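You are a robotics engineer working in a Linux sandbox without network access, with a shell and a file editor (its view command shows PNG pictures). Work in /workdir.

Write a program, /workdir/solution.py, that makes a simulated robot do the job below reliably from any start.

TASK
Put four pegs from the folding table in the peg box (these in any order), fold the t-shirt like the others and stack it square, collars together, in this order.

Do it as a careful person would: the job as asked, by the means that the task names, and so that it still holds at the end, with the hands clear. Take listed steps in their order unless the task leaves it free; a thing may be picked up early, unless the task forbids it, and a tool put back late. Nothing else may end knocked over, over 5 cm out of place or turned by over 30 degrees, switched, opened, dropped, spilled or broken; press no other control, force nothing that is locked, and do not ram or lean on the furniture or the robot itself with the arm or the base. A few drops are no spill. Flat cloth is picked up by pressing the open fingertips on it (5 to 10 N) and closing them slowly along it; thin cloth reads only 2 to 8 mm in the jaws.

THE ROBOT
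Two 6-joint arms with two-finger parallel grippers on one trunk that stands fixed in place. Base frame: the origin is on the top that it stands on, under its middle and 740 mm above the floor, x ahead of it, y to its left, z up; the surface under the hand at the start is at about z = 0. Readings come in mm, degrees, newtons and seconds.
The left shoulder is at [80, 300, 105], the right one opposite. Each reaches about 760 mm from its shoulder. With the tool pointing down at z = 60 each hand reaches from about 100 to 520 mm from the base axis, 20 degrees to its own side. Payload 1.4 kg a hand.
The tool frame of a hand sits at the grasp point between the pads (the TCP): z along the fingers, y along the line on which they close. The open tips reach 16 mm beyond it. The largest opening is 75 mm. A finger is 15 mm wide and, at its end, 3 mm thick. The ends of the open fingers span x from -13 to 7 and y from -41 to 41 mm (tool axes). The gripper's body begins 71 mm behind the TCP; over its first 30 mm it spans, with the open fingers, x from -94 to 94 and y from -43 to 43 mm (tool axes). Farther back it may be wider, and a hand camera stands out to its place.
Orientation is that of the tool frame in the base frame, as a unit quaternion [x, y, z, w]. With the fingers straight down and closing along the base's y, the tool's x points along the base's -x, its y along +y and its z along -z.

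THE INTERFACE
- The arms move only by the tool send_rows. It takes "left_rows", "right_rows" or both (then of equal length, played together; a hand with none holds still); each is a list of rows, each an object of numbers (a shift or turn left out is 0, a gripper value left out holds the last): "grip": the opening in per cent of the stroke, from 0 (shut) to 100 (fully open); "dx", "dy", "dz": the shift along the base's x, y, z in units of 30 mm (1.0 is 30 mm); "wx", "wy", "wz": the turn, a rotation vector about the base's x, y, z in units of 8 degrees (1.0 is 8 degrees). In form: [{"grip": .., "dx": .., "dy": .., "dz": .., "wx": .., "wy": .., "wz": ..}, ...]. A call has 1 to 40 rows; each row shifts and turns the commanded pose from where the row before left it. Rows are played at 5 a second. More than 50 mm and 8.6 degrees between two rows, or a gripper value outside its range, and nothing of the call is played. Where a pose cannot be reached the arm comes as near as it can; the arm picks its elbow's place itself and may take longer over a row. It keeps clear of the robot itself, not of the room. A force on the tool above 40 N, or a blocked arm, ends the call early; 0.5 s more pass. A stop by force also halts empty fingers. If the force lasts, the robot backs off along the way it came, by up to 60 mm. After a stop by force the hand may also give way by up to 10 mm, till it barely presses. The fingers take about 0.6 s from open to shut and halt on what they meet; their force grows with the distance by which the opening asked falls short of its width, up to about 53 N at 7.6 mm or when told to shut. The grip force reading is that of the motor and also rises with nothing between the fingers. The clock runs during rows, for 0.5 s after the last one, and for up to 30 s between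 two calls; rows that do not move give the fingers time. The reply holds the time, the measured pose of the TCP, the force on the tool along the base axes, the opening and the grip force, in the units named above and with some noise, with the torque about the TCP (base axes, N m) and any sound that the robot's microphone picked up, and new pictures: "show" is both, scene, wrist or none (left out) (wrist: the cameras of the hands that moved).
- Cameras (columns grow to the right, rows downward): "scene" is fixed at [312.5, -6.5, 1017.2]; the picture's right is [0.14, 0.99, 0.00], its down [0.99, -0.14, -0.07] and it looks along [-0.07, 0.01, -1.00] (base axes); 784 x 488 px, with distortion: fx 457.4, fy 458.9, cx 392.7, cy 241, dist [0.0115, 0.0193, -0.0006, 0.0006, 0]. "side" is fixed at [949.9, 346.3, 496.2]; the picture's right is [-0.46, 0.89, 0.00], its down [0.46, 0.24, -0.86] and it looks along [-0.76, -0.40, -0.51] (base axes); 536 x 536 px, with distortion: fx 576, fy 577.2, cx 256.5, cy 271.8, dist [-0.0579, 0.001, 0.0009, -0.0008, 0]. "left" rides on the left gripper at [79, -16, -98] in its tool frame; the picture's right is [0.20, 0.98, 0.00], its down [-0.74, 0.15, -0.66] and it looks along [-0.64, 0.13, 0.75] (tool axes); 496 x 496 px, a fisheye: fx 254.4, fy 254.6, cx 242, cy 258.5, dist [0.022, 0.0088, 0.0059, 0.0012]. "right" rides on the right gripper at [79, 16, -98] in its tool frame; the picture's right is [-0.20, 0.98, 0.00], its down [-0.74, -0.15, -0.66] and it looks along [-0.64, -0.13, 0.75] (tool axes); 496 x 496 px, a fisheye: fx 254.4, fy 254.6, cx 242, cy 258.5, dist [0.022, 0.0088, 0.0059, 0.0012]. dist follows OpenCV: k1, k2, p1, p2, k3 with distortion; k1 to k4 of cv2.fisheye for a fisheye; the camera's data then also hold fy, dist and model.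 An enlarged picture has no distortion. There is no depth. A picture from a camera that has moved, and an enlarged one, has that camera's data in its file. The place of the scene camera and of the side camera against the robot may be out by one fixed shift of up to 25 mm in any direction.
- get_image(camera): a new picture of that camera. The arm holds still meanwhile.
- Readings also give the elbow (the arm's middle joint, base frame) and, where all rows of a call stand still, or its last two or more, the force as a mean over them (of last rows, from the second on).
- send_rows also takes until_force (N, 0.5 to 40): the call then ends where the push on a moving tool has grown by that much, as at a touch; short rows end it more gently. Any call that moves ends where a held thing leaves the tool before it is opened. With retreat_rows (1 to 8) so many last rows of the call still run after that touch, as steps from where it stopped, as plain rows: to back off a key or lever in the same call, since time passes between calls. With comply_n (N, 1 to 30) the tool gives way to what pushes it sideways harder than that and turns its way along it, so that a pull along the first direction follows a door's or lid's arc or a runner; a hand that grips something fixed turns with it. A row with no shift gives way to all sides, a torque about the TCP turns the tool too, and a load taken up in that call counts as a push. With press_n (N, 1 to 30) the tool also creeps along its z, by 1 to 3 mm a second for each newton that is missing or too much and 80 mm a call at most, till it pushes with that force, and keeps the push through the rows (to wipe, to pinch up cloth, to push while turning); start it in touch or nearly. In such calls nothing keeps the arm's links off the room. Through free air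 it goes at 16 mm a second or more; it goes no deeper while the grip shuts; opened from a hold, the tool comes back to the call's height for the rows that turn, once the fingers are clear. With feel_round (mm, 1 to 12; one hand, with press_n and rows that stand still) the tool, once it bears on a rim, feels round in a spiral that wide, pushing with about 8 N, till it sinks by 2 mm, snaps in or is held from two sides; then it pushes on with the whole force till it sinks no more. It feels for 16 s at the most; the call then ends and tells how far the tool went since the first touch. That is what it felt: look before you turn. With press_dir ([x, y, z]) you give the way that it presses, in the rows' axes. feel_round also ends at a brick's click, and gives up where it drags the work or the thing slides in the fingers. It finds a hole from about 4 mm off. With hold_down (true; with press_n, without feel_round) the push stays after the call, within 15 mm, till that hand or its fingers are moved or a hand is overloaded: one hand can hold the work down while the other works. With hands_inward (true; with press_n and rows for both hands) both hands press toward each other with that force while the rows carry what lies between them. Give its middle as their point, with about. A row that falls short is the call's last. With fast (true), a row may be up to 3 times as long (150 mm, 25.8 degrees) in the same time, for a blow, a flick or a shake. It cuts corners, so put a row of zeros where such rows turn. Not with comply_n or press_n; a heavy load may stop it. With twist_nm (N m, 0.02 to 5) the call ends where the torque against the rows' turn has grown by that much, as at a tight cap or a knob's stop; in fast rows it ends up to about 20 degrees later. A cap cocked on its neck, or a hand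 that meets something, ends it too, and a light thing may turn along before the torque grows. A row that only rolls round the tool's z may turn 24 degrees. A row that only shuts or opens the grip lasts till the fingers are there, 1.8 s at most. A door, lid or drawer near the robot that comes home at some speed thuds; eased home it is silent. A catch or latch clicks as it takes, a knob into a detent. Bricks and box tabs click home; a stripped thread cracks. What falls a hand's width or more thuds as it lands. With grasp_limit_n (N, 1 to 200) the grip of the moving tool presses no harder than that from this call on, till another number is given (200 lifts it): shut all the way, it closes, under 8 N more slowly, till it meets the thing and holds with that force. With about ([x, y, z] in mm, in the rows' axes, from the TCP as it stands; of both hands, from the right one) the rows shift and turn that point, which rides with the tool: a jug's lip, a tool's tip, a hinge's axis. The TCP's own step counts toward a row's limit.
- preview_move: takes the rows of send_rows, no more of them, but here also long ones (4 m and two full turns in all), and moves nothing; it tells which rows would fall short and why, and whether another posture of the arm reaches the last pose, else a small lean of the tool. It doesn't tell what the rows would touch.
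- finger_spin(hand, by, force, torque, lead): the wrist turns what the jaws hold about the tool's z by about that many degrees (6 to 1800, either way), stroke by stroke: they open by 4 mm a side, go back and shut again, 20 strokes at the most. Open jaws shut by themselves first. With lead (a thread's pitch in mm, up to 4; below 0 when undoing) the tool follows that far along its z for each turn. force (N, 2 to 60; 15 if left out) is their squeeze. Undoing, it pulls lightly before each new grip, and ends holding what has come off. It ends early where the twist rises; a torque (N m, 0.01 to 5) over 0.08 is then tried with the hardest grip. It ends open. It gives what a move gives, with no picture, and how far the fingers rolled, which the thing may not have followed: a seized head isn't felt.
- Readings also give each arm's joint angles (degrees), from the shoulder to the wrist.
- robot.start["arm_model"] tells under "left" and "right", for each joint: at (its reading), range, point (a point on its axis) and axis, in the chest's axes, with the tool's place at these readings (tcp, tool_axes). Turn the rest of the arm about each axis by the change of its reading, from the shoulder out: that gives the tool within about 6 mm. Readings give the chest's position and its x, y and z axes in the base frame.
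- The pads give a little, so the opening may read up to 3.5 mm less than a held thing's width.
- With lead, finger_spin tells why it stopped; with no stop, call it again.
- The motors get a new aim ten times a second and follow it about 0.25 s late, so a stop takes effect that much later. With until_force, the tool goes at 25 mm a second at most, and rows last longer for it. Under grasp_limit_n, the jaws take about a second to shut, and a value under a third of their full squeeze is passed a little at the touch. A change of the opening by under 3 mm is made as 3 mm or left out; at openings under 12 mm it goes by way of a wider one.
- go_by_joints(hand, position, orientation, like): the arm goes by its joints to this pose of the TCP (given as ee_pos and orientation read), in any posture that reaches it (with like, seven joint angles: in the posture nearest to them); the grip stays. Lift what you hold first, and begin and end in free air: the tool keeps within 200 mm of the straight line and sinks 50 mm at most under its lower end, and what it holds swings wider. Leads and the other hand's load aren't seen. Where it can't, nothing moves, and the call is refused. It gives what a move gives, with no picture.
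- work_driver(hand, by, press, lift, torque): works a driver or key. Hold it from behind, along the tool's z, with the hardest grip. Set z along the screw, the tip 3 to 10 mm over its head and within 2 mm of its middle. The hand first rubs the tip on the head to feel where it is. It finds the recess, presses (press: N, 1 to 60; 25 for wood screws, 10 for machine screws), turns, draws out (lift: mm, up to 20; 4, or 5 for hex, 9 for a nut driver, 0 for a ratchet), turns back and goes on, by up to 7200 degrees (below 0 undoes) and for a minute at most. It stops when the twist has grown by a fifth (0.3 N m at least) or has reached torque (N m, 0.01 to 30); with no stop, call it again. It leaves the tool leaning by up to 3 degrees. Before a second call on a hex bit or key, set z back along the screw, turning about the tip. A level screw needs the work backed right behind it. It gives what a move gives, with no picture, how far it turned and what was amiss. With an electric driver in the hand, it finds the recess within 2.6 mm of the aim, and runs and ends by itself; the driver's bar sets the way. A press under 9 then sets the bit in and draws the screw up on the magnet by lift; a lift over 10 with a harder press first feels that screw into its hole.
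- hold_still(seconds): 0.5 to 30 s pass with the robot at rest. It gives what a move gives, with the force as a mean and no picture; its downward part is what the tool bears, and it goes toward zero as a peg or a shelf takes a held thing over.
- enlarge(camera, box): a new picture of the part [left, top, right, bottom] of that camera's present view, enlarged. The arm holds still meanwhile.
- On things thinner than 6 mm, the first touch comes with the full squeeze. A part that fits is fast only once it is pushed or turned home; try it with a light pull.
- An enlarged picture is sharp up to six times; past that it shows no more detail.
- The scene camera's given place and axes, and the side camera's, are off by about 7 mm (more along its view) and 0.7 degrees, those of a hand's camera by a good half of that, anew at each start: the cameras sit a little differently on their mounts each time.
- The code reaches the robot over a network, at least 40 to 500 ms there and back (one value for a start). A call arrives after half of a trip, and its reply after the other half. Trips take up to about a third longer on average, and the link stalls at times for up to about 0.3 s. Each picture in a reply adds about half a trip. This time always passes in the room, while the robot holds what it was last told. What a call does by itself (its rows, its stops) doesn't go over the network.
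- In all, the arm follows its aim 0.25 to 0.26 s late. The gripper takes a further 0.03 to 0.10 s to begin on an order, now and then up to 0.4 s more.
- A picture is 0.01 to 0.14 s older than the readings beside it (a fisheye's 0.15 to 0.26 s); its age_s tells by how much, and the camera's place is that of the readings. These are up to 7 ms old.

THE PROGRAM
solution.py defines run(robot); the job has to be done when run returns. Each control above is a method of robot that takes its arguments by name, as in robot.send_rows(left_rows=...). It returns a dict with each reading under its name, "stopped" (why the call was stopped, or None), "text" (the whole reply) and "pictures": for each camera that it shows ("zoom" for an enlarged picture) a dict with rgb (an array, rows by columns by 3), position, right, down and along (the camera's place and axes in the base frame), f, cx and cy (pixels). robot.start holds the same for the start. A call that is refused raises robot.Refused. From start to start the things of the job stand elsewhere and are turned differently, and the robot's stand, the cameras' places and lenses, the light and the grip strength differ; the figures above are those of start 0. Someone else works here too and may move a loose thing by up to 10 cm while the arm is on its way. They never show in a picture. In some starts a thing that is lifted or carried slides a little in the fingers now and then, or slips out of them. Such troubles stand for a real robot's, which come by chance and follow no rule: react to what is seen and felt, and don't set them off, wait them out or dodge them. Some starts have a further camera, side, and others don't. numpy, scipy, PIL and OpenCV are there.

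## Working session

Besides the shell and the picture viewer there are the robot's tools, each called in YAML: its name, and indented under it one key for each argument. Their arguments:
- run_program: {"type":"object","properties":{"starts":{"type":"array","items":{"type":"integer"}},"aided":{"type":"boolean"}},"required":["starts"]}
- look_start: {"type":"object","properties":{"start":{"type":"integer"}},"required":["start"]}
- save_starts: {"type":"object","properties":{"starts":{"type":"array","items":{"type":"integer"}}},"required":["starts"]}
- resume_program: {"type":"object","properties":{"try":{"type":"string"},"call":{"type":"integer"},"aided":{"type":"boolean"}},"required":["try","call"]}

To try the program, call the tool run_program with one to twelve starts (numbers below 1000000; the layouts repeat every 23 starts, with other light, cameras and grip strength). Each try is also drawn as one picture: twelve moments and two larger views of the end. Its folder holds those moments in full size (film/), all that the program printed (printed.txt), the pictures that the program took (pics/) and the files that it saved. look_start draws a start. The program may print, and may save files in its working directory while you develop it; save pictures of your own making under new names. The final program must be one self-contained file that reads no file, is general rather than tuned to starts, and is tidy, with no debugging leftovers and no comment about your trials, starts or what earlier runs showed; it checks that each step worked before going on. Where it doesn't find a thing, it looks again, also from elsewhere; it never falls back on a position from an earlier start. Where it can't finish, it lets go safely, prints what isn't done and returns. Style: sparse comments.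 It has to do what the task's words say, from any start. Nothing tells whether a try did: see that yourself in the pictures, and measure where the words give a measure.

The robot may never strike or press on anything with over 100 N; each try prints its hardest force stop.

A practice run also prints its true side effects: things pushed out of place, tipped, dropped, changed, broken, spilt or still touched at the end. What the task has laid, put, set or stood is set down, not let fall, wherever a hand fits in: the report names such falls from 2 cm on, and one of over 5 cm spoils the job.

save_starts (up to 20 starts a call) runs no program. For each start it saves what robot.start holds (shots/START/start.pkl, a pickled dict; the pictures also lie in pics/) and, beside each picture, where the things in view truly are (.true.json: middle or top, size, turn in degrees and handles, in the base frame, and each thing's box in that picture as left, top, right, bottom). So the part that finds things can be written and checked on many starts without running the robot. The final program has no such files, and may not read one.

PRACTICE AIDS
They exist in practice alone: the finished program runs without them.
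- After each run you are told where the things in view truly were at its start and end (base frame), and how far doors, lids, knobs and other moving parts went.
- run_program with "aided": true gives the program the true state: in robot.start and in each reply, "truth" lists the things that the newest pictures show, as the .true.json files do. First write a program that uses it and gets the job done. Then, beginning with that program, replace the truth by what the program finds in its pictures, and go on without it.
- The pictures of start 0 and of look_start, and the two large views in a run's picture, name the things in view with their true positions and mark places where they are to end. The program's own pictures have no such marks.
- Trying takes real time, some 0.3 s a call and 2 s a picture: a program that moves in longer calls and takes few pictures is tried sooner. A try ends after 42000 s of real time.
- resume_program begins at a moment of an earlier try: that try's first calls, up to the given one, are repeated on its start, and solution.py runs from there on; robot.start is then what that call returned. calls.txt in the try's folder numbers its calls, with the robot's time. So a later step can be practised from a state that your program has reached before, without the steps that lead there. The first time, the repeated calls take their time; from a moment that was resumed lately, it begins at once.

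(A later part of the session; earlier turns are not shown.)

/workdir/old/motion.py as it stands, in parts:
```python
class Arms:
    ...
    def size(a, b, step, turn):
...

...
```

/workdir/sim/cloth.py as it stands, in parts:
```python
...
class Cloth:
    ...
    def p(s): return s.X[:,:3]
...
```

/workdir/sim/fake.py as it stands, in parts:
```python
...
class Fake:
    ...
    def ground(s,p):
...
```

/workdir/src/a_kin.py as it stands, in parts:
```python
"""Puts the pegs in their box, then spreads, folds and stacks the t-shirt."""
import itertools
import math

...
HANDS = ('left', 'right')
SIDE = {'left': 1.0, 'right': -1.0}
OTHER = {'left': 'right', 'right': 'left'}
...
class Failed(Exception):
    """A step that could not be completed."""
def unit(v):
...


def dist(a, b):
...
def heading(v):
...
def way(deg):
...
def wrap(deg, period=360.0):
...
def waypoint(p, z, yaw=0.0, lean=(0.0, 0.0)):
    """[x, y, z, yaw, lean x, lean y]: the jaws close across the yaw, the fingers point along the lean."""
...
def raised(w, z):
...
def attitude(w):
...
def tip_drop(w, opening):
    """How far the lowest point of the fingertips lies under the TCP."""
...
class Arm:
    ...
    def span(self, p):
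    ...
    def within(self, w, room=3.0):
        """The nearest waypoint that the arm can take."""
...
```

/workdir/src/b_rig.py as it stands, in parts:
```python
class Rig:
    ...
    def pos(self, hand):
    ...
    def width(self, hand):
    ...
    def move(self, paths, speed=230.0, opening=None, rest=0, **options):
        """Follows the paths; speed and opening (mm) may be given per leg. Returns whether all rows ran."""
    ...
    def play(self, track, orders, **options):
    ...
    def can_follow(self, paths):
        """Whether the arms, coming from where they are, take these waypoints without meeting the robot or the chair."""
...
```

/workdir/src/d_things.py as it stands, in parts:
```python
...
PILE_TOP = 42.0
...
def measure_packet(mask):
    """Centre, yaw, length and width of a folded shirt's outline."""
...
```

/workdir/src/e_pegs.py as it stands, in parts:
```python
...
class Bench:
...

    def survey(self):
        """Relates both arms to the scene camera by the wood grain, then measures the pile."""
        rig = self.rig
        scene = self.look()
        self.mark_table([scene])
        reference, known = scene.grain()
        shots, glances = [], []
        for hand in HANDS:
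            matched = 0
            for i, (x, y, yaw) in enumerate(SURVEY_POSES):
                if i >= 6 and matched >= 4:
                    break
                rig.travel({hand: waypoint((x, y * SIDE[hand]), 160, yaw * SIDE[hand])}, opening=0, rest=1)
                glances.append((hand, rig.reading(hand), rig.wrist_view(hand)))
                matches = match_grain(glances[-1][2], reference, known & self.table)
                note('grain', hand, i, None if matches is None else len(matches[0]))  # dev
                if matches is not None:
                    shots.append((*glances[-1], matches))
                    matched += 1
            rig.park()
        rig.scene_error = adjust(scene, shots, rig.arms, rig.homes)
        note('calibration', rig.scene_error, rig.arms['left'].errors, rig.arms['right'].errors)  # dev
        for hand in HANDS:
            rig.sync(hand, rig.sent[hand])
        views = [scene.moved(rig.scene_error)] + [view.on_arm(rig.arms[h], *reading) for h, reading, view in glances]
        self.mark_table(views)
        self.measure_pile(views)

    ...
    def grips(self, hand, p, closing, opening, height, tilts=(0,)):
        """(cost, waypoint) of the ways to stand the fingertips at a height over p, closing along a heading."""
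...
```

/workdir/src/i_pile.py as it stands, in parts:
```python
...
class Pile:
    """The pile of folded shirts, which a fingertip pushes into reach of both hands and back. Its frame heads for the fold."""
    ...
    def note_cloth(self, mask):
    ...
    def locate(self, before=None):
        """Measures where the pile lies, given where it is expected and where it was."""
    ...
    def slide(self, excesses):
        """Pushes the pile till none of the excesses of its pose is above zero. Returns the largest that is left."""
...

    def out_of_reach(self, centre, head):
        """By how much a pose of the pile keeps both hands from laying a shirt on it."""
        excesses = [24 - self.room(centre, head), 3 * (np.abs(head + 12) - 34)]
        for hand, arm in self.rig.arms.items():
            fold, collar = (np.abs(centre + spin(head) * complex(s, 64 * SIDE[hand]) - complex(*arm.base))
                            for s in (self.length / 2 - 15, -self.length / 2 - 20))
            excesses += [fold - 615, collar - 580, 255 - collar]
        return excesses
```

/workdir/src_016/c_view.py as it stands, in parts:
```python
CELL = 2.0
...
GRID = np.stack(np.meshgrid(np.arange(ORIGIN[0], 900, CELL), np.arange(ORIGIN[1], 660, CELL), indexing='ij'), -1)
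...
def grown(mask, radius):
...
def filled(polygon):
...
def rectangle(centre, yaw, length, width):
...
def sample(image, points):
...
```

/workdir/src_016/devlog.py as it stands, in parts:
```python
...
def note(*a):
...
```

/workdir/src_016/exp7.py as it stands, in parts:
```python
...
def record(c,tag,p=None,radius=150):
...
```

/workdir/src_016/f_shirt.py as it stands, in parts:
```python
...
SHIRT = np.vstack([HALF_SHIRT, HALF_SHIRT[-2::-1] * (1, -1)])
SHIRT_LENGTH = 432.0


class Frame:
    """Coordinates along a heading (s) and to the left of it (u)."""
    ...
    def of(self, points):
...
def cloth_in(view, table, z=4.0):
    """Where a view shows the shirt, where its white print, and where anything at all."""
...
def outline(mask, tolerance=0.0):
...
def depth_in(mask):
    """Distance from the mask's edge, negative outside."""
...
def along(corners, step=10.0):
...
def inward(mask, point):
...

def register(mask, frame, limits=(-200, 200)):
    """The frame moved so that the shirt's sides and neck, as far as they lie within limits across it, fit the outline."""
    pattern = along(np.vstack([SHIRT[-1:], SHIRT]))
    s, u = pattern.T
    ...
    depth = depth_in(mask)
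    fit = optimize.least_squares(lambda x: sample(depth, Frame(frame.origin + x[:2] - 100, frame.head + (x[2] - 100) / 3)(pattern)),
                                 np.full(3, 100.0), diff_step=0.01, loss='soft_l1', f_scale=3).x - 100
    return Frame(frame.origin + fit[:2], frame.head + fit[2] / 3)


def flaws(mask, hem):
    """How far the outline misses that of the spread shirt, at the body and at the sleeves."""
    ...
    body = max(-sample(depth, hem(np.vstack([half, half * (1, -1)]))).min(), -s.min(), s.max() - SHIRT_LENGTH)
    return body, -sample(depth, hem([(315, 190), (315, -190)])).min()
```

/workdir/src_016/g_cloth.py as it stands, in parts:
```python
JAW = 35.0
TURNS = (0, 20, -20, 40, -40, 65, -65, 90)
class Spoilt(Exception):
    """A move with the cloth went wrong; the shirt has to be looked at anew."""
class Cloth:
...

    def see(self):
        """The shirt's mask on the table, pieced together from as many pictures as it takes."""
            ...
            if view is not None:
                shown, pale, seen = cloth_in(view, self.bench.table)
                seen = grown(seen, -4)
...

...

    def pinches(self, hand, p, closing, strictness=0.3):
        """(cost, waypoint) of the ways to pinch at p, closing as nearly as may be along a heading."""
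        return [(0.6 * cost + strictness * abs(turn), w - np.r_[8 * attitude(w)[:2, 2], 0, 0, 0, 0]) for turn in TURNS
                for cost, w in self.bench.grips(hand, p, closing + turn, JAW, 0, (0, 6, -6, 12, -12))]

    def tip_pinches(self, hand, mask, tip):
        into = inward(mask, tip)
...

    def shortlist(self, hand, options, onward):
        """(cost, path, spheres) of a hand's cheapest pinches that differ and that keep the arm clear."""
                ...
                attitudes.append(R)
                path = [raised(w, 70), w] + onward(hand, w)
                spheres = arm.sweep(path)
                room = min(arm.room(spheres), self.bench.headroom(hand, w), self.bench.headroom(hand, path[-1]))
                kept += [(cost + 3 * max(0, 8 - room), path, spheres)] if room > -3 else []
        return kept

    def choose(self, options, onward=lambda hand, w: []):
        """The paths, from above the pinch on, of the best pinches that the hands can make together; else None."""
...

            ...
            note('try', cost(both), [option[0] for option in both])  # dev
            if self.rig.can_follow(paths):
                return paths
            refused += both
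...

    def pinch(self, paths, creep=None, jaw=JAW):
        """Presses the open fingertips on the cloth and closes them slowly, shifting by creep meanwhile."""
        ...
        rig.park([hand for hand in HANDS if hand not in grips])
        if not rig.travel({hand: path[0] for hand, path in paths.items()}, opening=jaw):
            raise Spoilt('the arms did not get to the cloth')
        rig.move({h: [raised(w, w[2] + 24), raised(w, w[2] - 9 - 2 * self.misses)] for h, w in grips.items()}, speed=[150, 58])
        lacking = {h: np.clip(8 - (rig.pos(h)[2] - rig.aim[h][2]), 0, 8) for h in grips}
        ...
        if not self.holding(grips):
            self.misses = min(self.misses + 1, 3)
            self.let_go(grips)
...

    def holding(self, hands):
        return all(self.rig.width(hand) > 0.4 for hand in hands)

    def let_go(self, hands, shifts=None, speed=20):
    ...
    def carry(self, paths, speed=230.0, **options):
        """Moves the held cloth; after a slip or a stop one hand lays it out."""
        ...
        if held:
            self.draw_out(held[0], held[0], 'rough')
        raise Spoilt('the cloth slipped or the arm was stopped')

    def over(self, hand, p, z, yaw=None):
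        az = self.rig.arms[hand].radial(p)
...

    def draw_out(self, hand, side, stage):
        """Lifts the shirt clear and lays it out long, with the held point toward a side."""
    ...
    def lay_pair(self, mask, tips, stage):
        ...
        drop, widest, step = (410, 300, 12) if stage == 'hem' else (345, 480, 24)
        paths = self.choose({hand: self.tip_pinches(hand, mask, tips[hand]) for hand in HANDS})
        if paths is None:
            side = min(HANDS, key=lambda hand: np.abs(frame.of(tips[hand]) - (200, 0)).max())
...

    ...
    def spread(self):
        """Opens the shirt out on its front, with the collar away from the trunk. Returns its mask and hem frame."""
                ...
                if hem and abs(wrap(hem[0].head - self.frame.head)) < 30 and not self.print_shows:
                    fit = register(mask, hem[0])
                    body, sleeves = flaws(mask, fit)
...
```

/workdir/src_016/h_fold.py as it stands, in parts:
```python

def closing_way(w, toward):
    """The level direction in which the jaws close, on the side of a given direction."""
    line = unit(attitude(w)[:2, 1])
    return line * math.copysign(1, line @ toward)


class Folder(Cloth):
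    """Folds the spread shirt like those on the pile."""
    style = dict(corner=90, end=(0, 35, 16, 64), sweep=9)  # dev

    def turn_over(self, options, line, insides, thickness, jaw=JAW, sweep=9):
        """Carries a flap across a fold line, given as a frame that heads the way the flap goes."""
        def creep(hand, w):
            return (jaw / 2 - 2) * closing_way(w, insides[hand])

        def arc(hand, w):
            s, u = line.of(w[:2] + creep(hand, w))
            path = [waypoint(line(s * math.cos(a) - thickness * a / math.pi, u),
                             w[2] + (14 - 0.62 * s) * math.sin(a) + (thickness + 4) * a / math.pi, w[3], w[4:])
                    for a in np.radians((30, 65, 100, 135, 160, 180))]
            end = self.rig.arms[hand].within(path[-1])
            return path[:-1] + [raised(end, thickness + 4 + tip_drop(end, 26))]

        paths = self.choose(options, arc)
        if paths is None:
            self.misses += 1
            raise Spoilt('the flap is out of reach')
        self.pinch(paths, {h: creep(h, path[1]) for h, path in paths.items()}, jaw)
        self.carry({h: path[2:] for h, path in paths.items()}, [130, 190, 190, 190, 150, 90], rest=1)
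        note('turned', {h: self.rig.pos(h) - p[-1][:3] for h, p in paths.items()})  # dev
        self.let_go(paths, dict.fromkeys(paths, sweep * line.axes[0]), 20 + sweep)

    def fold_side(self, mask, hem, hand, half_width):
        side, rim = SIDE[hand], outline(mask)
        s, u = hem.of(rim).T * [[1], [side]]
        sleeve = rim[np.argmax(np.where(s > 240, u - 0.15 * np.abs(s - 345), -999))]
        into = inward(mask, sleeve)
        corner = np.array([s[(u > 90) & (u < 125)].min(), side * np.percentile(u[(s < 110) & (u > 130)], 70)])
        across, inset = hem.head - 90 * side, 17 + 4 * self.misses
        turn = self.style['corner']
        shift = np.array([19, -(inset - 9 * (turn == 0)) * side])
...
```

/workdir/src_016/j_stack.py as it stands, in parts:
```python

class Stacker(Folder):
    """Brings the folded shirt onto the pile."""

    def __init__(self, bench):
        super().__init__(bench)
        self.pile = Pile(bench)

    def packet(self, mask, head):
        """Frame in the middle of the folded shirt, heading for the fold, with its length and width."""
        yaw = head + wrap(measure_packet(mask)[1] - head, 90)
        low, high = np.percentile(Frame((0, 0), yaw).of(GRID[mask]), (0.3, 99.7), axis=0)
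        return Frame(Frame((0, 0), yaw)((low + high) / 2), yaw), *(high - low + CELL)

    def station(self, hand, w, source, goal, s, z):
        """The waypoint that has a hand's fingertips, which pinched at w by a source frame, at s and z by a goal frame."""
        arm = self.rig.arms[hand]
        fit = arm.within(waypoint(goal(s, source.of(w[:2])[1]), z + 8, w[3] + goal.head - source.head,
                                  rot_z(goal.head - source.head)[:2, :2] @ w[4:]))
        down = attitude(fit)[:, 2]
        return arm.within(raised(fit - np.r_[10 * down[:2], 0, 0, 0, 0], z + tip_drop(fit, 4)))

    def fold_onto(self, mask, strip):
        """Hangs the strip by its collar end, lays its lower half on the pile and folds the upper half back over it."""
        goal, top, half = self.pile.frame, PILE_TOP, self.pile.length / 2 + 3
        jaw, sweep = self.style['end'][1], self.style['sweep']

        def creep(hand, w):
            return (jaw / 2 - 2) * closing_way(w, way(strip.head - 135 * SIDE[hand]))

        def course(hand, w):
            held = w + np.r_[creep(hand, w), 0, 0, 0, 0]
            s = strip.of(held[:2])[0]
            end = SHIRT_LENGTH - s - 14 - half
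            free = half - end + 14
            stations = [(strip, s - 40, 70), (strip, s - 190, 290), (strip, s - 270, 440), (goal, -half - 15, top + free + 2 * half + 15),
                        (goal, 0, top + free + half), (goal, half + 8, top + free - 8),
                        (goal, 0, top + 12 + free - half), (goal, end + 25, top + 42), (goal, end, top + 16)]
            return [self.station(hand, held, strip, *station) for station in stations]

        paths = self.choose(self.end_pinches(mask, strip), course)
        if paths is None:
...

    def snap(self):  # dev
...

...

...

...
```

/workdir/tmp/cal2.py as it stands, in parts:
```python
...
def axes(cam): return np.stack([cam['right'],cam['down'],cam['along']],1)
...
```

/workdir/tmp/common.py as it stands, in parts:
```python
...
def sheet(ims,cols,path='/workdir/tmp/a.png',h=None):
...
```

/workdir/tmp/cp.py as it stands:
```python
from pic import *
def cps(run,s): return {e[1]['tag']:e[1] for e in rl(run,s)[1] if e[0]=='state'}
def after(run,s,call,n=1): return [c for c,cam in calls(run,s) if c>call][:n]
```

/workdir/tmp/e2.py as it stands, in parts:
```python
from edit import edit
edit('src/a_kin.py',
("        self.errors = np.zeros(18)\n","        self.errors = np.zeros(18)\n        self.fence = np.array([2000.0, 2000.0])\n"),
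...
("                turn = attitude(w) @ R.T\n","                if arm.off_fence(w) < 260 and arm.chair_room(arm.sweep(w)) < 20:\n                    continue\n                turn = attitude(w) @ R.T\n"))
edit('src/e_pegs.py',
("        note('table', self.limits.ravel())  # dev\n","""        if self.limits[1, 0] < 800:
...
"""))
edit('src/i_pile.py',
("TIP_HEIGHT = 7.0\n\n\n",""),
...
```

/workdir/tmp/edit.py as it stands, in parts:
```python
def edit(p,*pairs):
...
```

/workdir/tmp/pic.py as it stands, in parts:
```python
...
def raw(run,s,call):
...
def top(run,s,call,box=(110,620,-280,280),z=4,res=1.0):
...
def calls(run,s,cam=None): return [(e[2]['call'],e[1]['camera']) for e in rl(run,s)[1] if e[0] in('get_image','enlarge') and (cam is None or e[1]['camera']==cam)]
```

```bash
cd /workdir/tmp && cat > v11.py <<'E'
from cp import *
ims=[]
for s,ctr in ((4,(532,76)),(19,(493,-17)),(8,(651,-100)),(2,(379,248))):
    c=cps('010',s)
    k0=c['slid']['call']; k=c['stacked']['call']
    for x,cam in calls('010',s):
        if k0<x<k and cam=='side': ims.append(cv2.resize(raw('010',s,x),(400,400))); break
    else: ims.append(np.zeros((400,400,3),np.uint8))
    post=[x for x,cam in calls('010',s) if x>k]
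    ims.append(top('010',s,post[0],(ctr[0]-200,ctr[0]+200,ctr[1]-200,ctr[1]+200),15 if s in(4,19) else 50,1.0))
sheet(ims,4)
E
python3 v11.py
```

```text
(no output)
```

View /workdir/tmp/a.png

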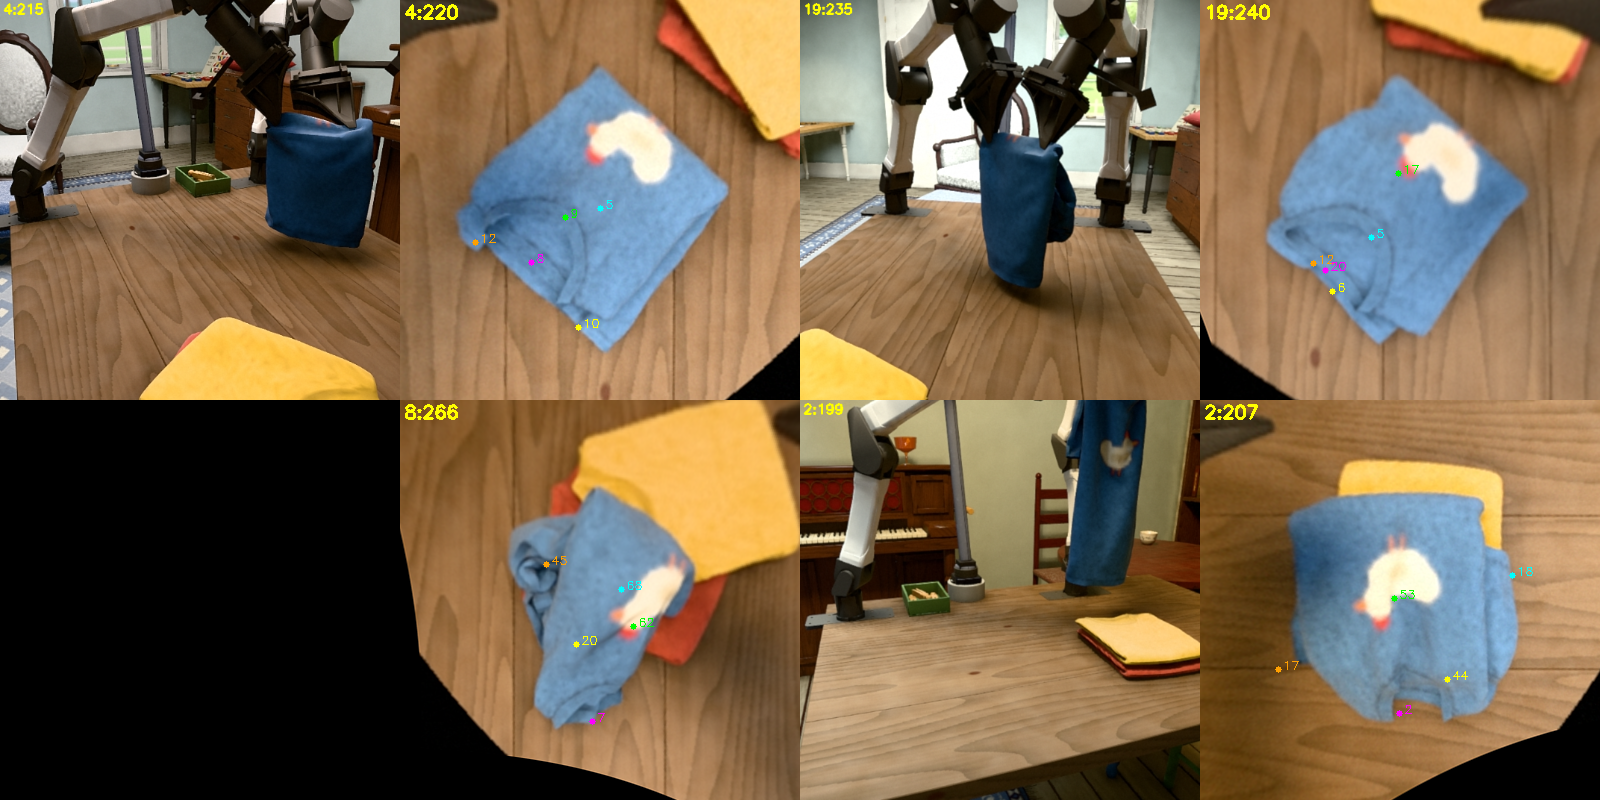

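```bash
cd /workdir/tmp && cat > e3.py <<'E'
from edit import edit
edit('src/f_shirt.py',
(("def register(","    fit = optimize"),'''def register(mask, frame, pattern):
    """The frame moved so that a pattern, given in it, fits the outline."""
    depth = depth_in(mask) - CELL / 2
'''),
("SHIRT_LENGTH = 432.0\n","SHIRT_LENGTH = 432.0\n"),
("def flaws(",'''def body_pattern():
    """The sides and the neck of the spread shirt."""
    pattern = along(np.vstack([SHIRT[-1:], SHIRT]))
    s, u = pattern.T
    return pattern[(s > 60) & ((s < 250) | (np.abs(u) < 120))]


def flaws('''),
(("    return body, -sample(depth, hem([(315",None),'''    return body, -sample(depth, hem([(315, 190), (315, -190)])).min()


def edges(mask, frame, stations):
    """The left and the right edge across a frame at stations along it."""
    s, u = frame.of(GRID[mask]).T
    cuts = [u[np.abs(s - station) < 6] for station in stations]
    return np.array([(cut.max(), cut.min()) if len(cut) else (0, 0) for cut in cuts]).T


class Packet:
    """The rectangle that a folded shirt's outline follows, heading for the fold, and how far anything sticks out of it."""

    def __init__(self, mask, head):
        centre, yaw, _, _ = measure_packet(mask)
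        frame = Frame(centre, head + wrap(yaw - head, 90))
        for _ in range(2):
            s, u = frame.of(outline(mask)).T
            fold = (s > s.max() - 35) & (np.abs(u) < 60)
            sides = [(side * u > 0) & (s > s.min() + 45) & (s < s.max() - 20) for side in (1, -1)]
            slants = [-np.polyfit(u[fold], s[fold], 1)[0]] + [np.polyfit(s[side], u[side], 1)[0] for side in sides]
            low = np.array([np.percentile(s[(s < 0) & (np.abs(u) < 70)], 15), np.percentile(u[sides[1]], 35)])
            high = np.array([np.median(s[fold]), np.percentile(u[sides[0]], 65)])
            frame = Frame(frame((low + high) / 2), frame.head + math.degrees(np.mean(slants)))
        self.frame, self.size = frame, high - low + CELL
        self.bulge = (np.abs(frame.of(outline(mask))) - self.size / 2).max()
        self.fill = (mask & filled(rectangle(frame.origin, frame.head, *self.size))).sum() * CELL ** 2 / self.size.prod()
        note('packet', frame, self.size, self.bulge, self.fill, np.degrees(slants))  # dev
'''))
edit('src/e_pegs.py',
("    def survey(self):",'''    def ground(self, p):
        """The height of what lies under the cloth at p."""
        return PILE_TOP + 6 if (np.abs(Frame(*self.pile[:2]).of(p)) < np.array(self.pile[2:]) / 2 + 8).all() else 0.0

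    def survey(self):'''))
edit('src/g_cloth.py',
("    def see(self):","    def see(self, z=4.0):"),
("shown, pale, seen = cloth_in(view, self.bench.table)","shown, pale, seen = cloth_in(view, self.bench.table, z)"),
(("    def pinches(self","    def tip_pinches"),'''    def pinches(self, hand, p, closing, strictness=0.3):
        """(cost, waypoint) of the ways to pinch at p, closing as nearly as may be along a heading."""
        return [(0.6 * cost + strictness * abs(turn), w - np.r_[8 * attitude(w)[:2, 2], 0, 0, 0, 0]) for turn in TURNS
                for cost, w in self.bench.grips(hand, p, closing + turn, JAW, self.bench.ground(p), (0, 6, -6, 12, -12))]

'''),
("    def shortlist(",'''    def hem_pinches(self, hand, mask, corner, other):
        """Pinches that close along the hem and take so little of it that it cannot stay doubled."""
        hem = Frame(corner, heading(other - corner))
        side = np.sign(hem.of(GRID[mask])[:, 1].mean())
        s, u = hem.of(outline(mask)).T * [[1], [side]]
        start = s[(u > 8) & (u < 30)].min(initial=10)
        edge = u[np.abs(s - start - 30) < 10].min(initial=10)
        return self.pinches(hand, hem(start + 19, side * (edge + 9 + 4 * self.misses)), hem.head, 0.8)

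    def shortlist('''),
("path = [raised(w, 70), w] + onward","path = [raised(w, w[2] + 55), w] + onward"),
("[(cost + 3 * max(0, 8 - room), path, spheres)]","[(cost + 3 * max(0, 8 + 4 * self.misses - room), path, spheres)]"),
("            if self.rig.can_follow(paths):\n","            if self.rig.can_follow({h: [p[0], raised(p[1], p[1][2] - 14)] + p[1:] for h, p in paths.items()}):\n"),
("def pinch(self, paths, creep=None, jaw=JAW):","def pinch(self, paths, creep=None):"),
("opening=jaw):\n            raise","opening=JAW):\n            raise"),
(("        rig.move({h: [raised(w, w[2] + 24)","            self.misses = min"),'''        down = rig.move({h: [raised(w, w[2] + 24), raised(w, w[2] - 9 - 2 * self.misses)] for h, w in grips.items()}, speed=[150, 58])
        lacking = {h: np.clip(8 - (rig.pos(h)[2] - rig.aim[h][2]), 0, 8) for h in grips}
        note('lacking', down, lacking, {h: rig.pos(h) - w[:3] for h, w in grips.items()})  # dev
        rows = {h: [rig.here(h, rig.aim[h][2] - lacking[h] + wiggle, share * creep[h] if creep else (0, 0))
                    for share, wiggle in ((0, -1.2), (0.3, 0), (0.55, -1.2), (0.8, 0), (1, -1.2))] for h in grips}
        if not (down and rig.play(rows, {1: 0.77 * JAW, 2: 0.55 * JAW, 3: 12, 4: 0}) and self.holding(grips)):
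'''),
("return all(self.rig.width(hand) > 0.4 for hand in hands)","return all(0.4 < self.rig.width(hand) < 20 for hand in hands)"),
("            self.draw_out(held[0], held[0], 'rough')\n","            self.set_down(held[0])\n"),
("    def over(self",'''    def set_down(self, hand):
        self.draw_out(hand, hand, 'rough')

    def over(self'''),
("        paths = self.choose({hand: self.tip_pinches(hand, mask, tips[hand]) for hand in HANDS})\n",
 "        paths = self.choose({hand: self.hem_pinches(hand, mask, tips[hand], tips[OTHER[hand]]) if stage == 'hem'\n                             else self.tip_pinches(hand, mask, tips[hand]) for hand in HANDS})\n"),
("fit = register(mask, hem[0])","fit = register(mask, hem[0], body_pattern())"),
)
open('/workdir/src/h_fold.py','w').write('''

def closing_way(w, toward):
    """The level direction in which the jaws close, on the side of a given direction."""
    line = unit(attitude(w)[:2, 1])
    return line * math.copysign(1, line @ toward)


class Folder(Cloth):
    """Folds the spread shirt like those on the pile: both sides in, then the collar over onto the hem."""

    def __init__(self, bench):
        super().__init__(bench)
        self.size = np.array(bench.pile[2:]) + (3, 4)
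        self.patience = 2

    def expect(self, excess, what):
        """Gives up a fold that is beyond a limit; after a few such, only one that is far beyond it."""
        note('expect', what, excess)  # dev
        if excess > (0 if self.patience > 0 else 15):
            self.patience -= 1
            raise Spoilt(what)

    def insist(self, step):
        """Repeats a step for as long as its pinch comes up empty and the shirt stays as it was."""
        while True:
            try:
                return step()
            except Spoilt:
                if not 0 < self.misses < 3:
                    raise

    def turn_over(self, options, line, insides, thickness, sweep):
        """Carries a flap across a fold line, given as a frame that heads the way the flap goes."""
        def creep(hand, w):
            return (JAW / 2 - 2) * closing_way(w, insides[hand])

        def arc(hand, w):
            s, u = line.of(w[:2] + creep(hand, w))
            path = [waypoint(line(s * math.cos(a) - thickness * a / math.pi, u),
                             w[2] + (14 - 0.62 * s) * math.sin(a) + (thickness + 4) * a / math.pi, w[3], w[4:])
                    for a in np.radians((30, 65, 100, 135, 160, 180))]
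            end = self.rig.arms[hand].within(path[-1])
            return path[:-1] + [raised(end, thickness + 4 + tip_drop(end, 26))]

        paths = self.choose(options, arc)
        if paths is None:
            self.misses += 1
            raise Spoilt('the flap is out of reach')
        self.pinch(paths, {h: creep(h, path[1]) for h, path in paths.items()})
        self.carry({h: path[2:] for h, path in paths.items()}, [130, 190, 190, 190, 150, 90], rest=1)
        note('turned', {h: self.rig.pos(h) - p[-1][:3] for h, p in paths.items()})  # dev
        self.let_go(paths, dict.fromkeys(paths, sweep * line.axes[0]), 20 + sweep)

    def fold_side(self, mask, hem, hand, offsets):
        """Folds a side in along the line that lies so far from the middle at the hem and at the sleeve."""
        side, rim = SIDE[hand], outline(mask)
        s, u = hem.of(rim).T * [[1], [side]]
        sleeve = rim[np.argmax(np.where(s > 240, u - 0.15 * np.abs(s - 345), -999))]
        into, inset = inward(mask, sleeve), 17 + 4 * self.misses
        corner = hem(s[(u > 90) & (u < 125)].min() + 17, side * (np.percentile(u[(s < 110) & (u > 120)], 70) - inset))
        ends = hem([(20, side * offsets[0]), (345, side * offsets[1])])
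        line = Frame(ends[0], heading(ends[1] - ends[0]) - 90 * side)
        options = {hand: self.pinches(hand, sleeve + (inset + 2) * into, line.head, 0.6),
                   OTHER[hand]: self.pinches(OTHER[hand], corner, line.head, 0.6)}
        self.turn_over(options, line, {hand: into, OTHER[hand]: way(hem.head - 45 * side)}, 6, 9)

    def fold_sides(self):
        half = self.size[1] / 2
        offsets = half + np.array([-11.0, 2.0])
        mask, hem = self.spread()
        pattern = hem.of(outline(mask))[::3]
        self.fold_side(mask, hem, 'left', offsets)

        def second():
            mask = self.see()
            fit = register(mask, hem, pattern[(pattern[:, 0] > 40) & (pattern[:, 1] < 50)])
            off = edges(mask, fit, (110, 170, 230, 290, 350))[0] - half - (-6, -3, -1, 0, -2)
            note('left folded', fit, off)  # dev
            self.expect(max(np.abs(off).max() - 20, fit.of(GRID[mask])[:, 1].max() - half - 24), 'the left side is not folded straight')
            self.fold_side(mask, fit, 'right', offsets - 0.6 * np.clip([off[:2].mean(), off[2:].mean()], -14, 14))

        self.insist(second)
        return hem.head

    def end_pinches(self, mask, frame, turn, inset, offset):
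        """Pinches for both corners of the far end of a strip or a packet."""
        s, u = frame.of(outline(mask)).T
        middle, options = np.mean(np.percentile(u[s > s.max() - 130], (3, 97))), {}
        for hand in HANDS:
            across = middle + offset * SIDE[hand]
            end = s[np.abs(u - across - 8 * SIDE[hand]) < 6].max(initial=s.max() - 50)
            options[hand] = self.pinches(hand, frame(end - inset - 4 * self.misses, across), frame.head + turn * SIDE[hand], 1.2)
        return options

    def fold_collar(self, head):
        mask = self.see()
        centre, yaw, long, _ = measure_packet(mask)
        head += wrap(yaw - head, 180)
        strip = Frame(centre + long / 2 * way(head), head)
        left, right = edges(mask, strip, (-320, -260, -200, -140, -80))
        note('strip', strip, long, left, right)  # dev
        self.expect(max(np.abs(left - right - self.size[1])[2:].max() - 22, np.ptp(strip.of(GRID[mask])[:, 1]) - self.size[1] - 32,
                        abs(long - SHIRT_LENGTH + 12) - 35), 'the sides are not folded straight')
        line = Frame(strip(-self.size[0] - 8, 0), head + 180)
        self.turn_over(self.end_pinches(mask, strip, 45, 14, 72), line, {h: way(head - 135 * SIDE[h]) for h in HANDS}, 12, 25)
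        return head

    def untidiness(self, packet):
        return max(np.abs(packet.size - self.size).max() - 20, packet.bulge - 15, 100 * (0.88 - packet.fill))

    def fold(self):
        """Returns the folded shirt's mask and the heading of its fold."""
        head = self.fold_sides()
        head = self.insist(lambda: self.fold_collar(head))
        mask = self.see(8.0)
        self.expect(self.untidiness(Packet(mask, head)) - 10, 'the collar is not folded over straight')
        return mask, head
''')
open('/workdir/src/j_stack.py','w').write('''

class Stacker(Folder):
    """Brings the folded shirt onto the pile."""

    def __init__(self, bench):
        super().__init__(bench)
        self.pile = Pile(bench)

    def set_down(self, hand):
        """With the pile in the working space, the shirt is left as a heap next to the trunk."""
        if self.pile.is_home():
            return super().set_down(hand)
        here = self.rig.aim[hand]
        self.rig.move({hand: [raised(here, max(here[2], 130)), self.over(hand, (here[:2] + self.frame(100, 0)) / 2, 450),
                              self.over(hand, self.frame(100, 0), 520), self.over(hand, self.frame(100, 0), 70)]}, 260)
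        self.let_go([hand])

    def station(self, hand, w, source, goal, s, z):
        """The waypoint that has a hand's fingertips, which pinched at w by a source frame, at s and z by a goal frame."""
        arm, turn = self.rig.arms[hand], goal.head - source.head
        fit = arm.within(waypoint(goal(s, source.of(w[:2])[1]), z + 8, w[3] + turn))
        return arm.within(raised(fit - np.r_[10 * attitude(fit)[:2, 2], 0, 0, 0, 0], z + tip_drop(fit, 4)))

    def transfer(self, mask, packet, goal):
        """Hangs the packet from its fold, lowers its collar end before the pile and draws it onto the top."""
        source, long = packet.frame, packet.size[0]
        base, half = self.bench.ground(source.origin), self.pile.length / 2

        def creep(w):
            return 14 * closing_way(w, -source.axes[0])

        def course(hand, w):
            held = w + np.r_[creep(w) + 8 * attitude(w)[:2, 2], 0, 0, 0, 0]
            s = source.of(held[:2])[0]
            stations = [(source, s, base + 40), (source, s - 30, base + 155), (source, s - 60, base + long + 40),
                        (goal, -half - 20, PILE_TOP + long), (goal, -half - 15, PILE_TOP + long - 40),
                        (goal, -10, PILE_TOP + 90), (goal, s - 25, PILE_TOP + 30), (goal, s, PILE_TOP + 10)]
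            return [self.station(hand, held, source, *station) for station in stations]

        paths = self.choose(self.end_pinches(mask, source, 0, 16, 64), course)
        if paths is None:
            self.misses += 1
            raise Spoilt('the pile is out of reach')
        self.pinch(paths, {h: creep(path[1]) for h, path in paths.items()})
        self.carry({h: path[2:6] for h, path in paths.items()}, [130, 200, 220, 200])
        snap(self)  # dev
        self.carry({h: path[6:] for h, path in paths.items()}, [120, 170, 150, 90], rest=1)
        note('laid', {h: self.rig.pos(h) - p[-1][:3] for h, p in paths.items()})  # dev
        self.let_go(paths, dict.fromkeys(paths, 9 * goal.axes[0]))

    def misfit(self, packet):
        """How far the packet's edges lie from the pile's, at the worst corner."""
        corners = self.pile.frame.of(rectangle(packet.frame.origin, packet.frame.head, *packet.size))
        return np.abs(corners - rectangle(np.zeros(2), 0, self.pile.length, self.pile.width)).max()

    def lay_on_pile(self, head):
        """Lays the packet on the pile, and again for as long as that may make it squarer."""
        pile = self.pile

        def fetch():
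            mask = self.see(8.0)
            self.transfer(mask, Packet(mask, head), pile.frame)

        self.insist(fetch)
        for attempt in range(4):
            mask = self.see(PILE_TOP + 6)
            packet = Packet(mask, pile.frame.head)
            excess = max(self.untidiness(packet), self.misfit(packet) - 20)
            note('on pile', pile.frame.of(packet.frame.origin), packet.frame.head - pile.frame.head, self.untidiness(packet), self.misfit(packet))  # dev
            record(self, 'on pile')  # dev
            if excess < 2 * attempt or excess > 45 or attempt == 3:
                break
            self.insist(lambda: self.transfer(mask, packet, pile.frame))
        self.expect(excess - 6, 'the t-shirt does not lie square on the pile')
        pile.top = PILE_TOP + 22
        pile.note_cloth(np.zeros_like(mask))

    def make_room(self):
        """Takes a spoilt shirt off the pile and pushes the pile home, so that the shirt can be spread again."""
        pile = self.pile
        for _ in range(4):
            mask = self.see(20.0)
            lying_on = grown(mask, -14) & filled(rectangle(pile.frame.origin, pile.frame.head, pile.length, pile.width))
            if lying_on.sum() < 20:
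                break
            spot = min(GRID[lying_on], key=lambda p: dist(p, pile.frame.origin))
            for hand in sorted(HANDS, key=lambda h: self.rig.arms[h].span(spot)):
                paths = self.choose({hand: self.pinches(hand, spot, pile.frame.head, 0.1)})
                if paths:
                    with contextlib.suppress(Spoilt):
                        self.pinch(paths)
                        self.set_down(hand)
                    break
        pile.note_cloth(grown(mask, 4))
        pile.go_home()

    def stack(self):
        pile = self.pile
        for _ in range(7):
            try:
                mask, head = self.fold()
                pile.note_cloth(grown(mask, 4))
                pile.locate()
                if pile.slide(pile.out_of_reach) > 40:
                    raise Failed('the pile could not be brought within reach')
                return self.lay_on_pile(head)
            except Spoilt as trouble:
                note('SPOILT', trouble)  # dev
                print('Folding anew, as', trouble)
                if not pile.is_home():
                    self.make_room()
        raise Failed('the t-shirt could not be folded and stacked neatly')
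''')
edit('src/a_kin.py',("import itertools\n","import contextlib\nimport itertools\n"))
edit('src/i_pile.py',
("    def out_of_reach(",'''    def is_home(self):
        return dist(self.frame.origin, self.home.origin) < 40 and abs(self.frame.head - self.home.head) < 22

    def go_home(self):
        if dist(self.frame.origin, self.home.origin) > 1:
            self.locate()
            self.slide(self.off_home)
        if not self.is_home():
            raise Failed('the pile is not back in its place')

    def out_of_reach('''))
E
python3 e3.py; cd ..; cat sim/fake.py | cut -c1-220 | head -150
```

```text
import sys,os; sys.path.insert(0,'/workdir/tmp'); sys.path.insert(0,'/workdir/sim')
from common import *
from cloth import Cloth as Sheet
from scipy.spatial.transform import Rotation as Rot
import math
H=('left','right')
def layout(n):
    T={t['name']:t for c in('left','right','scene') for t in truth(n,c)}
    y=T.get('folded yellow t-shirt'); short=y['centre'][0]>620
    lim=np.array([[-50,-350],[950,350]]) if short else np.array([[-50,{3:-460,21:-460,6:-560,13:-560}.get(n%23,-358)],[650,0]],float)
    if not short: lim[1,1]=lim[0,1]+1000
    return lim,(np.array(y['centre'][:2]),y['yaw']+90,219.,181.),np.array(T['blue t-shirt']['centre'][:2]),np.array(T['blue t-shirt']['own_corners'][3][:2])
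def wy(d): return np.array([math.cos(math.radians(d)),math.sin(math.radians(d))])
class Fake:
    class Refused(Exception): pass
    def __init__(s,n,seed=0,heap='sleeve',noise=2.5,**kw):
        s.rng=np.random.default_rng(seed); s.start=load(n); s.lim,s.pile,hc,tip=layout(n); s.t=0; s.awake=0; s.film=[]; s.events=[]
        s.c=c=Sheet(**kw); m=s.lim.mean(0); d=(s.lim[1]-s.lim[0])/2
        c.set_obstacles([(*m,0,*d,0)])
        s.cmd={h:(np.array(s.start[h+'_ee_pos'],float),Rot.from_quat(s.start[h+'_orientation'])) for h in H}
        s.pose=dict(s.cmd); s.w={h:75. for h in H}; s.wc=dict(s.w); s.hold={h:None for h in H}; s.err={h:s.rng.normal(0,noise,3)*(1,1,.5) for h in H}
        s.home={h:s.cmd[h] for h in H}; s.sleep=False; s.rec=False
        if heap in('sleeve','random'): s.make_heap(hc,tip,heap,seed)
        c.set_obstacles([(*m,0,*d,0),(*s.pile[0],s.pile[1],110,91,42)])
    def make_heap(s,hc,tip,kind,seed):
        c=s.c; f=f'/workdir/sim/heaps/{kind}{seed%12}.npy'; r=np.random.default_rng(seed%12)
        if not os.path.exists(f):
            OB=c.OB; c.set_obstacles([(0,0,0,2000,2000,0)])
            uv=(242,85) if kind=='sleeve' else c.uv[r.integers(c.n)]
            c.place(np.c_[c.uv-uv,np.full(c.n,3)]); i=np.argsort(np.linalg.norm(c.uv-uv,axis=1))[:3]; p0=c.p[i].copy(); a=r.uniform(0,6.3); k=r.uniform(4,9)
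            for j in range(90): c.advance(.02,{'a':(i,p0+(0,0,6.2*j))})
            for j in range(200):
                t=j/199; R=60*min(1,4*t); c.advance(.02,{'a':(i,p0+(R*math.cos(a+k*t),R*math.sin(a+k*t),552-490*t))})
            p0=c.p[i].copy(); m=c.p.mean(0); d=p0.mean(0)[:2]-m[:2]; d/=np.linalg.norm(d); e=np.r_[m[:2]+d*135,8]-p0.mean(0)
            if kind=='sleeve':
                for j in range(40): c.advance(.02,{'a':(i,p0+e*(j+1)/40)})
            for j in range(50): c.advance(.02)
            os.makedirs('/workdir/sim/heaps',exist_ok=True); np.save(f,c.p); c.OB=OB
        p=np.load(f); p[:,:2]-=p[:,:2].mean(0); d=p[c.near((250,80)),:2]; e=tip-hc
        p[:,:2]=p[:,:2]@Rot.from_euler('z',math.atan2(e[1],e[0])-math.atan2(d[1],d[0])).as_matrix()[:2,:2].T+hc
        q=(p[:,:2]-s.pile[0])@np.array([wy(s.pile[1]),wy(s.pile[1]+90)]).T; away=hc-s.pile[0]; away/=np.linalg.norm(away)
        for _ in range(40):
            if (np.abs((p[:,:2]-s.pile[0])@np.array([wy(s.pile[1]),wy(s.pile[1]+90)]).T)<(125,106)).all(1).any(): p[:,:2]+=5*away
        c.place(p); s.sleep=True
    def flat(s,origin,head,front_up=False):
        c=s.c; c.place(np.c_[origin+(400-c.uv[:,1:])*wy(head)+c.uv[:,:1]*wy(head+90)*(-1 if front_up else 1),np.full(c.n,2.)]); s.sleep=True
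    def ground(s,p):
        q=(p[:2]-s.pile[0])@np.array([wy(s.pile[1]),wy(s.pile[1]+90)]).T
        return 42 if (np.abs(q)<(110,91)).all() else 0
    def tick(s,cmd,wc):
        c=s.c; P={}; s.t+=.02
        for h in H:
            p,R=cmd[h]; p=p+s.err[h]; M=R.as_matrix(); low=16*-M[2,2]+6*abs(M[2,0])+(s.w[h]/2+2)*abs(M[2,1]); g=s.ground(p+16*M[:,2])
            if p[2]-low<g+1: p=np.r_[p[:2],g+1+low]
            P[h]=[p,M]
        if all(s.hold[h] for h in H):
            (i,a),(j,b)=[(s.hold[h]['ids'],P[h][0]+s.hold[h]['now']@P[h][1].T) for h in H]
            ex=np.linalg.norm(a[:,None]-b,axis=2)-1.015*np.linalg.norm(c.uv[i][:,None]-c.uv[j],axis=2)
            if ex.max()>0:
                d=b.mean(0)-a.mean(0); d*=ex.max()/2/np.linalg.norm(d); P['left'][0]=P['left'][0]+d; P['right'][0]=P['right'][0]-d
        T={}; near=False
        for h in H:
            p,M=P[h]; s.pose[h]=(p-s.err[h],cmd[h][1]); k=s.hold[h]; w=s.w[h]
            near|=p[2]<220 and np.abs(c.p-p).max(1).min()<90
            if wc[h]<w-.1 and k is None and near and w>8 and p[2]-s.ground(p)<50:
                q=(c.p-p)@M; tips=p+16*M[:,2]; rel=c.p-tips; ex=np.cross(M[:,1],(0,0,1)); ex/=np.linalg.norm(ex)
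                ids=np.nonzero((np.abs(rel@ex)<8.5)&(np.abs(q[:,1])<w/2+2)&(rel[:,2]>-3)&(rel[:,2]<32))[0]
                if len(ids)>=3 and np.ptp(q[ids,1])>7:
                    q=q[ids]; y=q[:,1]; mid=(y.max()+y.min())/2; half=np.ptp(y)/2; zz=rel[ids,2]-rel[ids,2].min(); e=q.copy()
                    top=zz.max(); e[:,1]=np.clip((y-mid)/6,-1,1)*(3+(top-zz)*.7); e+=np.outer(half-np.abs(y-mid),M[2])*.9
                    k=s.hold[h]=dict(ids=ids,a=q,b=e,w0=w,wid=max(2.2,2.2*len(ids)/9),now=q); s.events.append((round(s.t,1),h,'pinch',len(ids),np.round(c.uv[ids].mean(0)),np.round(np.ptp(c.uv[ids],axis=0))))
            s.w[h]=w=max(w+np.clip(wc[h]-w,-2.5,2.5),k['wid'] if k else 0)
            if k:
                if wc[h]>k['wid']+4 and wc[h]>=w and k.get('shut'): s.hold[h]=None
                else:
                    f=np.clip((k['w0']-w)/max(k['w0']-k['wid'],1),0,1); k['shut']=k.get('shut') or f>.95
                    k['now']=k['a']+(k['b']-k['a'])*f; t=p+k['now']@M.T; t[:,2]=np.maximum(t[:,2],2); T[h]=(k['ids'],t)
        if T: s.sleep=False
        if near or not s.sleep: s.awake+=.02
        if not s.sleep:
            c.advance(.02,T)
            s.still=getattr(s,'still',0)+1 if not T and (c.speed()<25 or not near) else 0
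            if s.still>25: s.sleep=True; c.O[:]=c.X
            if s.rec and int(round(s.t/.02))%s.rec==0: s.film.append((s.t,c.p.copy(),{h:P[h][0] for h in H}))
    def reply(s,**pics):
        r=dict(time=round(s.t,1),stopped=None,text='',pictures=pics)
        for h in H: r.update({h+'_ee_pos':s.pose[h][0].tolist(),h+'_orientation':s.pose[h][1].as_quat().tolist(),h+'_width':round(float(s.w[h]),1),h+'_ft_force':[0,0,0]})
        return r
    def send_rows(s,fast=False,**kw):
        n=max(len(kw.get(h+'_rows',[])) for h in H); assert 1<=n<=40; K={}; G={}
        for h in H:
            K[h]=[s.cmd[h]]; G[h]=[]
            for r in kw.get(h+'_rows',[{}]*n):
                d=30*np.array([r.get(k,0) for k in('dx','dy','dz')]); a=8*np.array([r.get(k,0) for k in('wx','wy','wz')])
                assert np.linalg.norm(d)<=(150 if fast else 50) and np.linalg.norm(a)<=(25.8 if fast else 8.6),(d,a)
                K[h].append((K[h][-1][0]+d,Rot.from_rotvec(a,degrees=True)*K[h][-1][1])); s.wc[h]=r['grip']*.75 if 'grip' in r else s.wc[h]; G[h].append(s.wc[h])
            s.cmd[h]=K[h][-1]; assert len(G[h])==n
        W0=dict(s.w); N=10*n+38
        if s.sleep and all(min(k[0][2] for k in K[h])>130 for h in H) and not any(s.hold.values()):
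            s.t+=N*.02; s.pose=dict(s.cmd); s.w=dict(s.wc); return s.reply()
        t=(np.arange(N)+1)/10; P={}
        from scipy.spatial.transform import Slerp
        for h in H:
            pp=np.array([k[0] for k in K[h]]); ts=[np.clip(t-1.25+o,0,n) for o in(-.5,0,.5)]
            P[h]=(np.mean([np.stack([np.interp(u,range(n+1),pp[:,j]) for j in range(3)],1) for u in ts],0),Slerp(range(n+1),Rot.concatenate([k[1] for k in K[h]]))(ts[1]))
        for i in range(N): s.tick({h:(P[h][0][i],P[h][1][i]) for h in H},{h:G[h][min(n-1,(i-5)//10)] if i>=5 else (W0[h] if not s.hold[h] else 0) for h in H})
        return s.reply()
    def hold_still(s,seconds):
        for i in range(int(seconds/.02)): s.tick(s.cmd,s.wc)
        return s.reply()
    def preview_move(s,**kw): return dict(text='ok')
    def render(s,cam,shape):
        v,u=np.indices(shape); a=(u-cam['cx'])/cam['f']; b=(v-cam['cy'])/cam.get('fy',cam['f']); r=np.hypot(a,b)+1e-9; k=cam.get('dist')
        if cam.get('model')=='fisheye':
            t=r/(1+k[0]*r*r); t=r/(1+k[0]*t*t+k[1]*t**4); d=np.stack([a/r*np.sin(t),b/r*np.sin(t),np.cos(t)],-1)
        else:
            g=1 if k is None else 1+k[0]*r*r+k[1]*r**4; d=np.stack([a/g,b/g,np.ones(shape)],-1)
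        d=d@np.stack([cam['right'],cam['down'],cam['along']]); o=np.array(cam['position'],float); sl=d[...,:2]/np.maximum(-d[...,2:],1e-3)
        p=o[:2]+sl*o[2]; im=np.where(((p>s.lim[0])&(p<s.lim[1])).all(-1)[...,None],(160,118,85),(150,150,140)).astype(np.uint8)
        q=(o[:2]+sl*(o[2]-36)-s.pile[0])@np.array([wy(s.pile[1]),wy(s.pile[1]+90)]).T; au=np.abs(q[...,1])
        im[(au<90.5)&(q[...,0]>-109.5)&(q[...,0]<109.5-np.interp(au,[0,30,55,91],[14,11,0,14]))]=(235,185,60)
        c=s.c; P=c.p.astype(float); uv=np.round(np.clip(project(cam,P),-2000,2000)*16).astype(np.int32); T=c.tri
        n=np.cross(P[T[:,1]]-P[T[:,0]],P[T[:,2]]-P[T[:,0]]); n/=np.linalg.norm(n,axis=1)[:,None]+1e-9; m=P[T].mean(1); front=((o-m)*n).sum(1)*s.FRONT>0
        col=(0.5+0.5*np.abs(n[:,2]))[:,None]*(90,145,215); tu=c.uv[T].mean(1); col[front&(np.abs(tu[:,0])<12)&(tu[:,1]>28)&(tu[:,1]<42)]=(200,40,50)
        if s.debug: col[front]*=(1,1.25,.9); col[tu[:,1]>388]*=.6; col[np.abs(tu[:,0])>165]*=(1.7,1,1)
        for i in np.argsort(-np.linalg.norm(m-o,axis=1)):
            if m[i,2]>-30: cv2.fillConvexPoly(im,uv[T[i]],col[i].tolist(),8,4)
        return cv2.GaussianBlur(im,(0,0),.6)
    FRONT=1; debug=False
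    def get_image(s,camera):
        p=dict(s.start['pictures'][camera])
        if camera in H:
            R=(s.pose[camera][1]*s.home[camera][1].inv()).as_matrix()
            p['position']=s.pose[camera][0]+R@(np.array(p['position'])-s.home[camera][0])
            for k in('right','down','along'): p[k]=R@np.array(p[k])
        p['rgb']=s.render(p,p['rgb'].shape[:2]); return dict(pictures={camera:p},text='')
    def enlarge(s,camera,box):
        p={k:v for k,v in s.start['pictures'][camera].items() if k not in('dist','fy','model')}; z=min(784/(box[2]-box[0]),488/(box[3]-box[1]))
        p.update(f=p['f']*z,cx=(p['cx']-(box[0]+box[2])/2)*z+392,cy=(p['cy']-(box[1]+box[3])/2)*z+244); p['rgb']=s.render(p,(488,784))
        return dict(pictures={'zoom':p},text='')
    def overview(s,size=300,side=False):
        k=size/860; cam=dict(position=[400,0,5000],right=[0,-1,0],down=[-1,0,0],along=[0,0,-1],f=5000*k,cx=size*.55,cy=size*.5)
        if side: cam=dict(position=[400+3500,0,3700],right=[0,1,0],down=[.707,0,-.707],along=[-.707,0,-.707],f=5000*k,cx=size*.55,cy=size*.5)
        s.debug=True; im=s.render(cam,(size,int(size*1.1))); s.debug=False; return im
```

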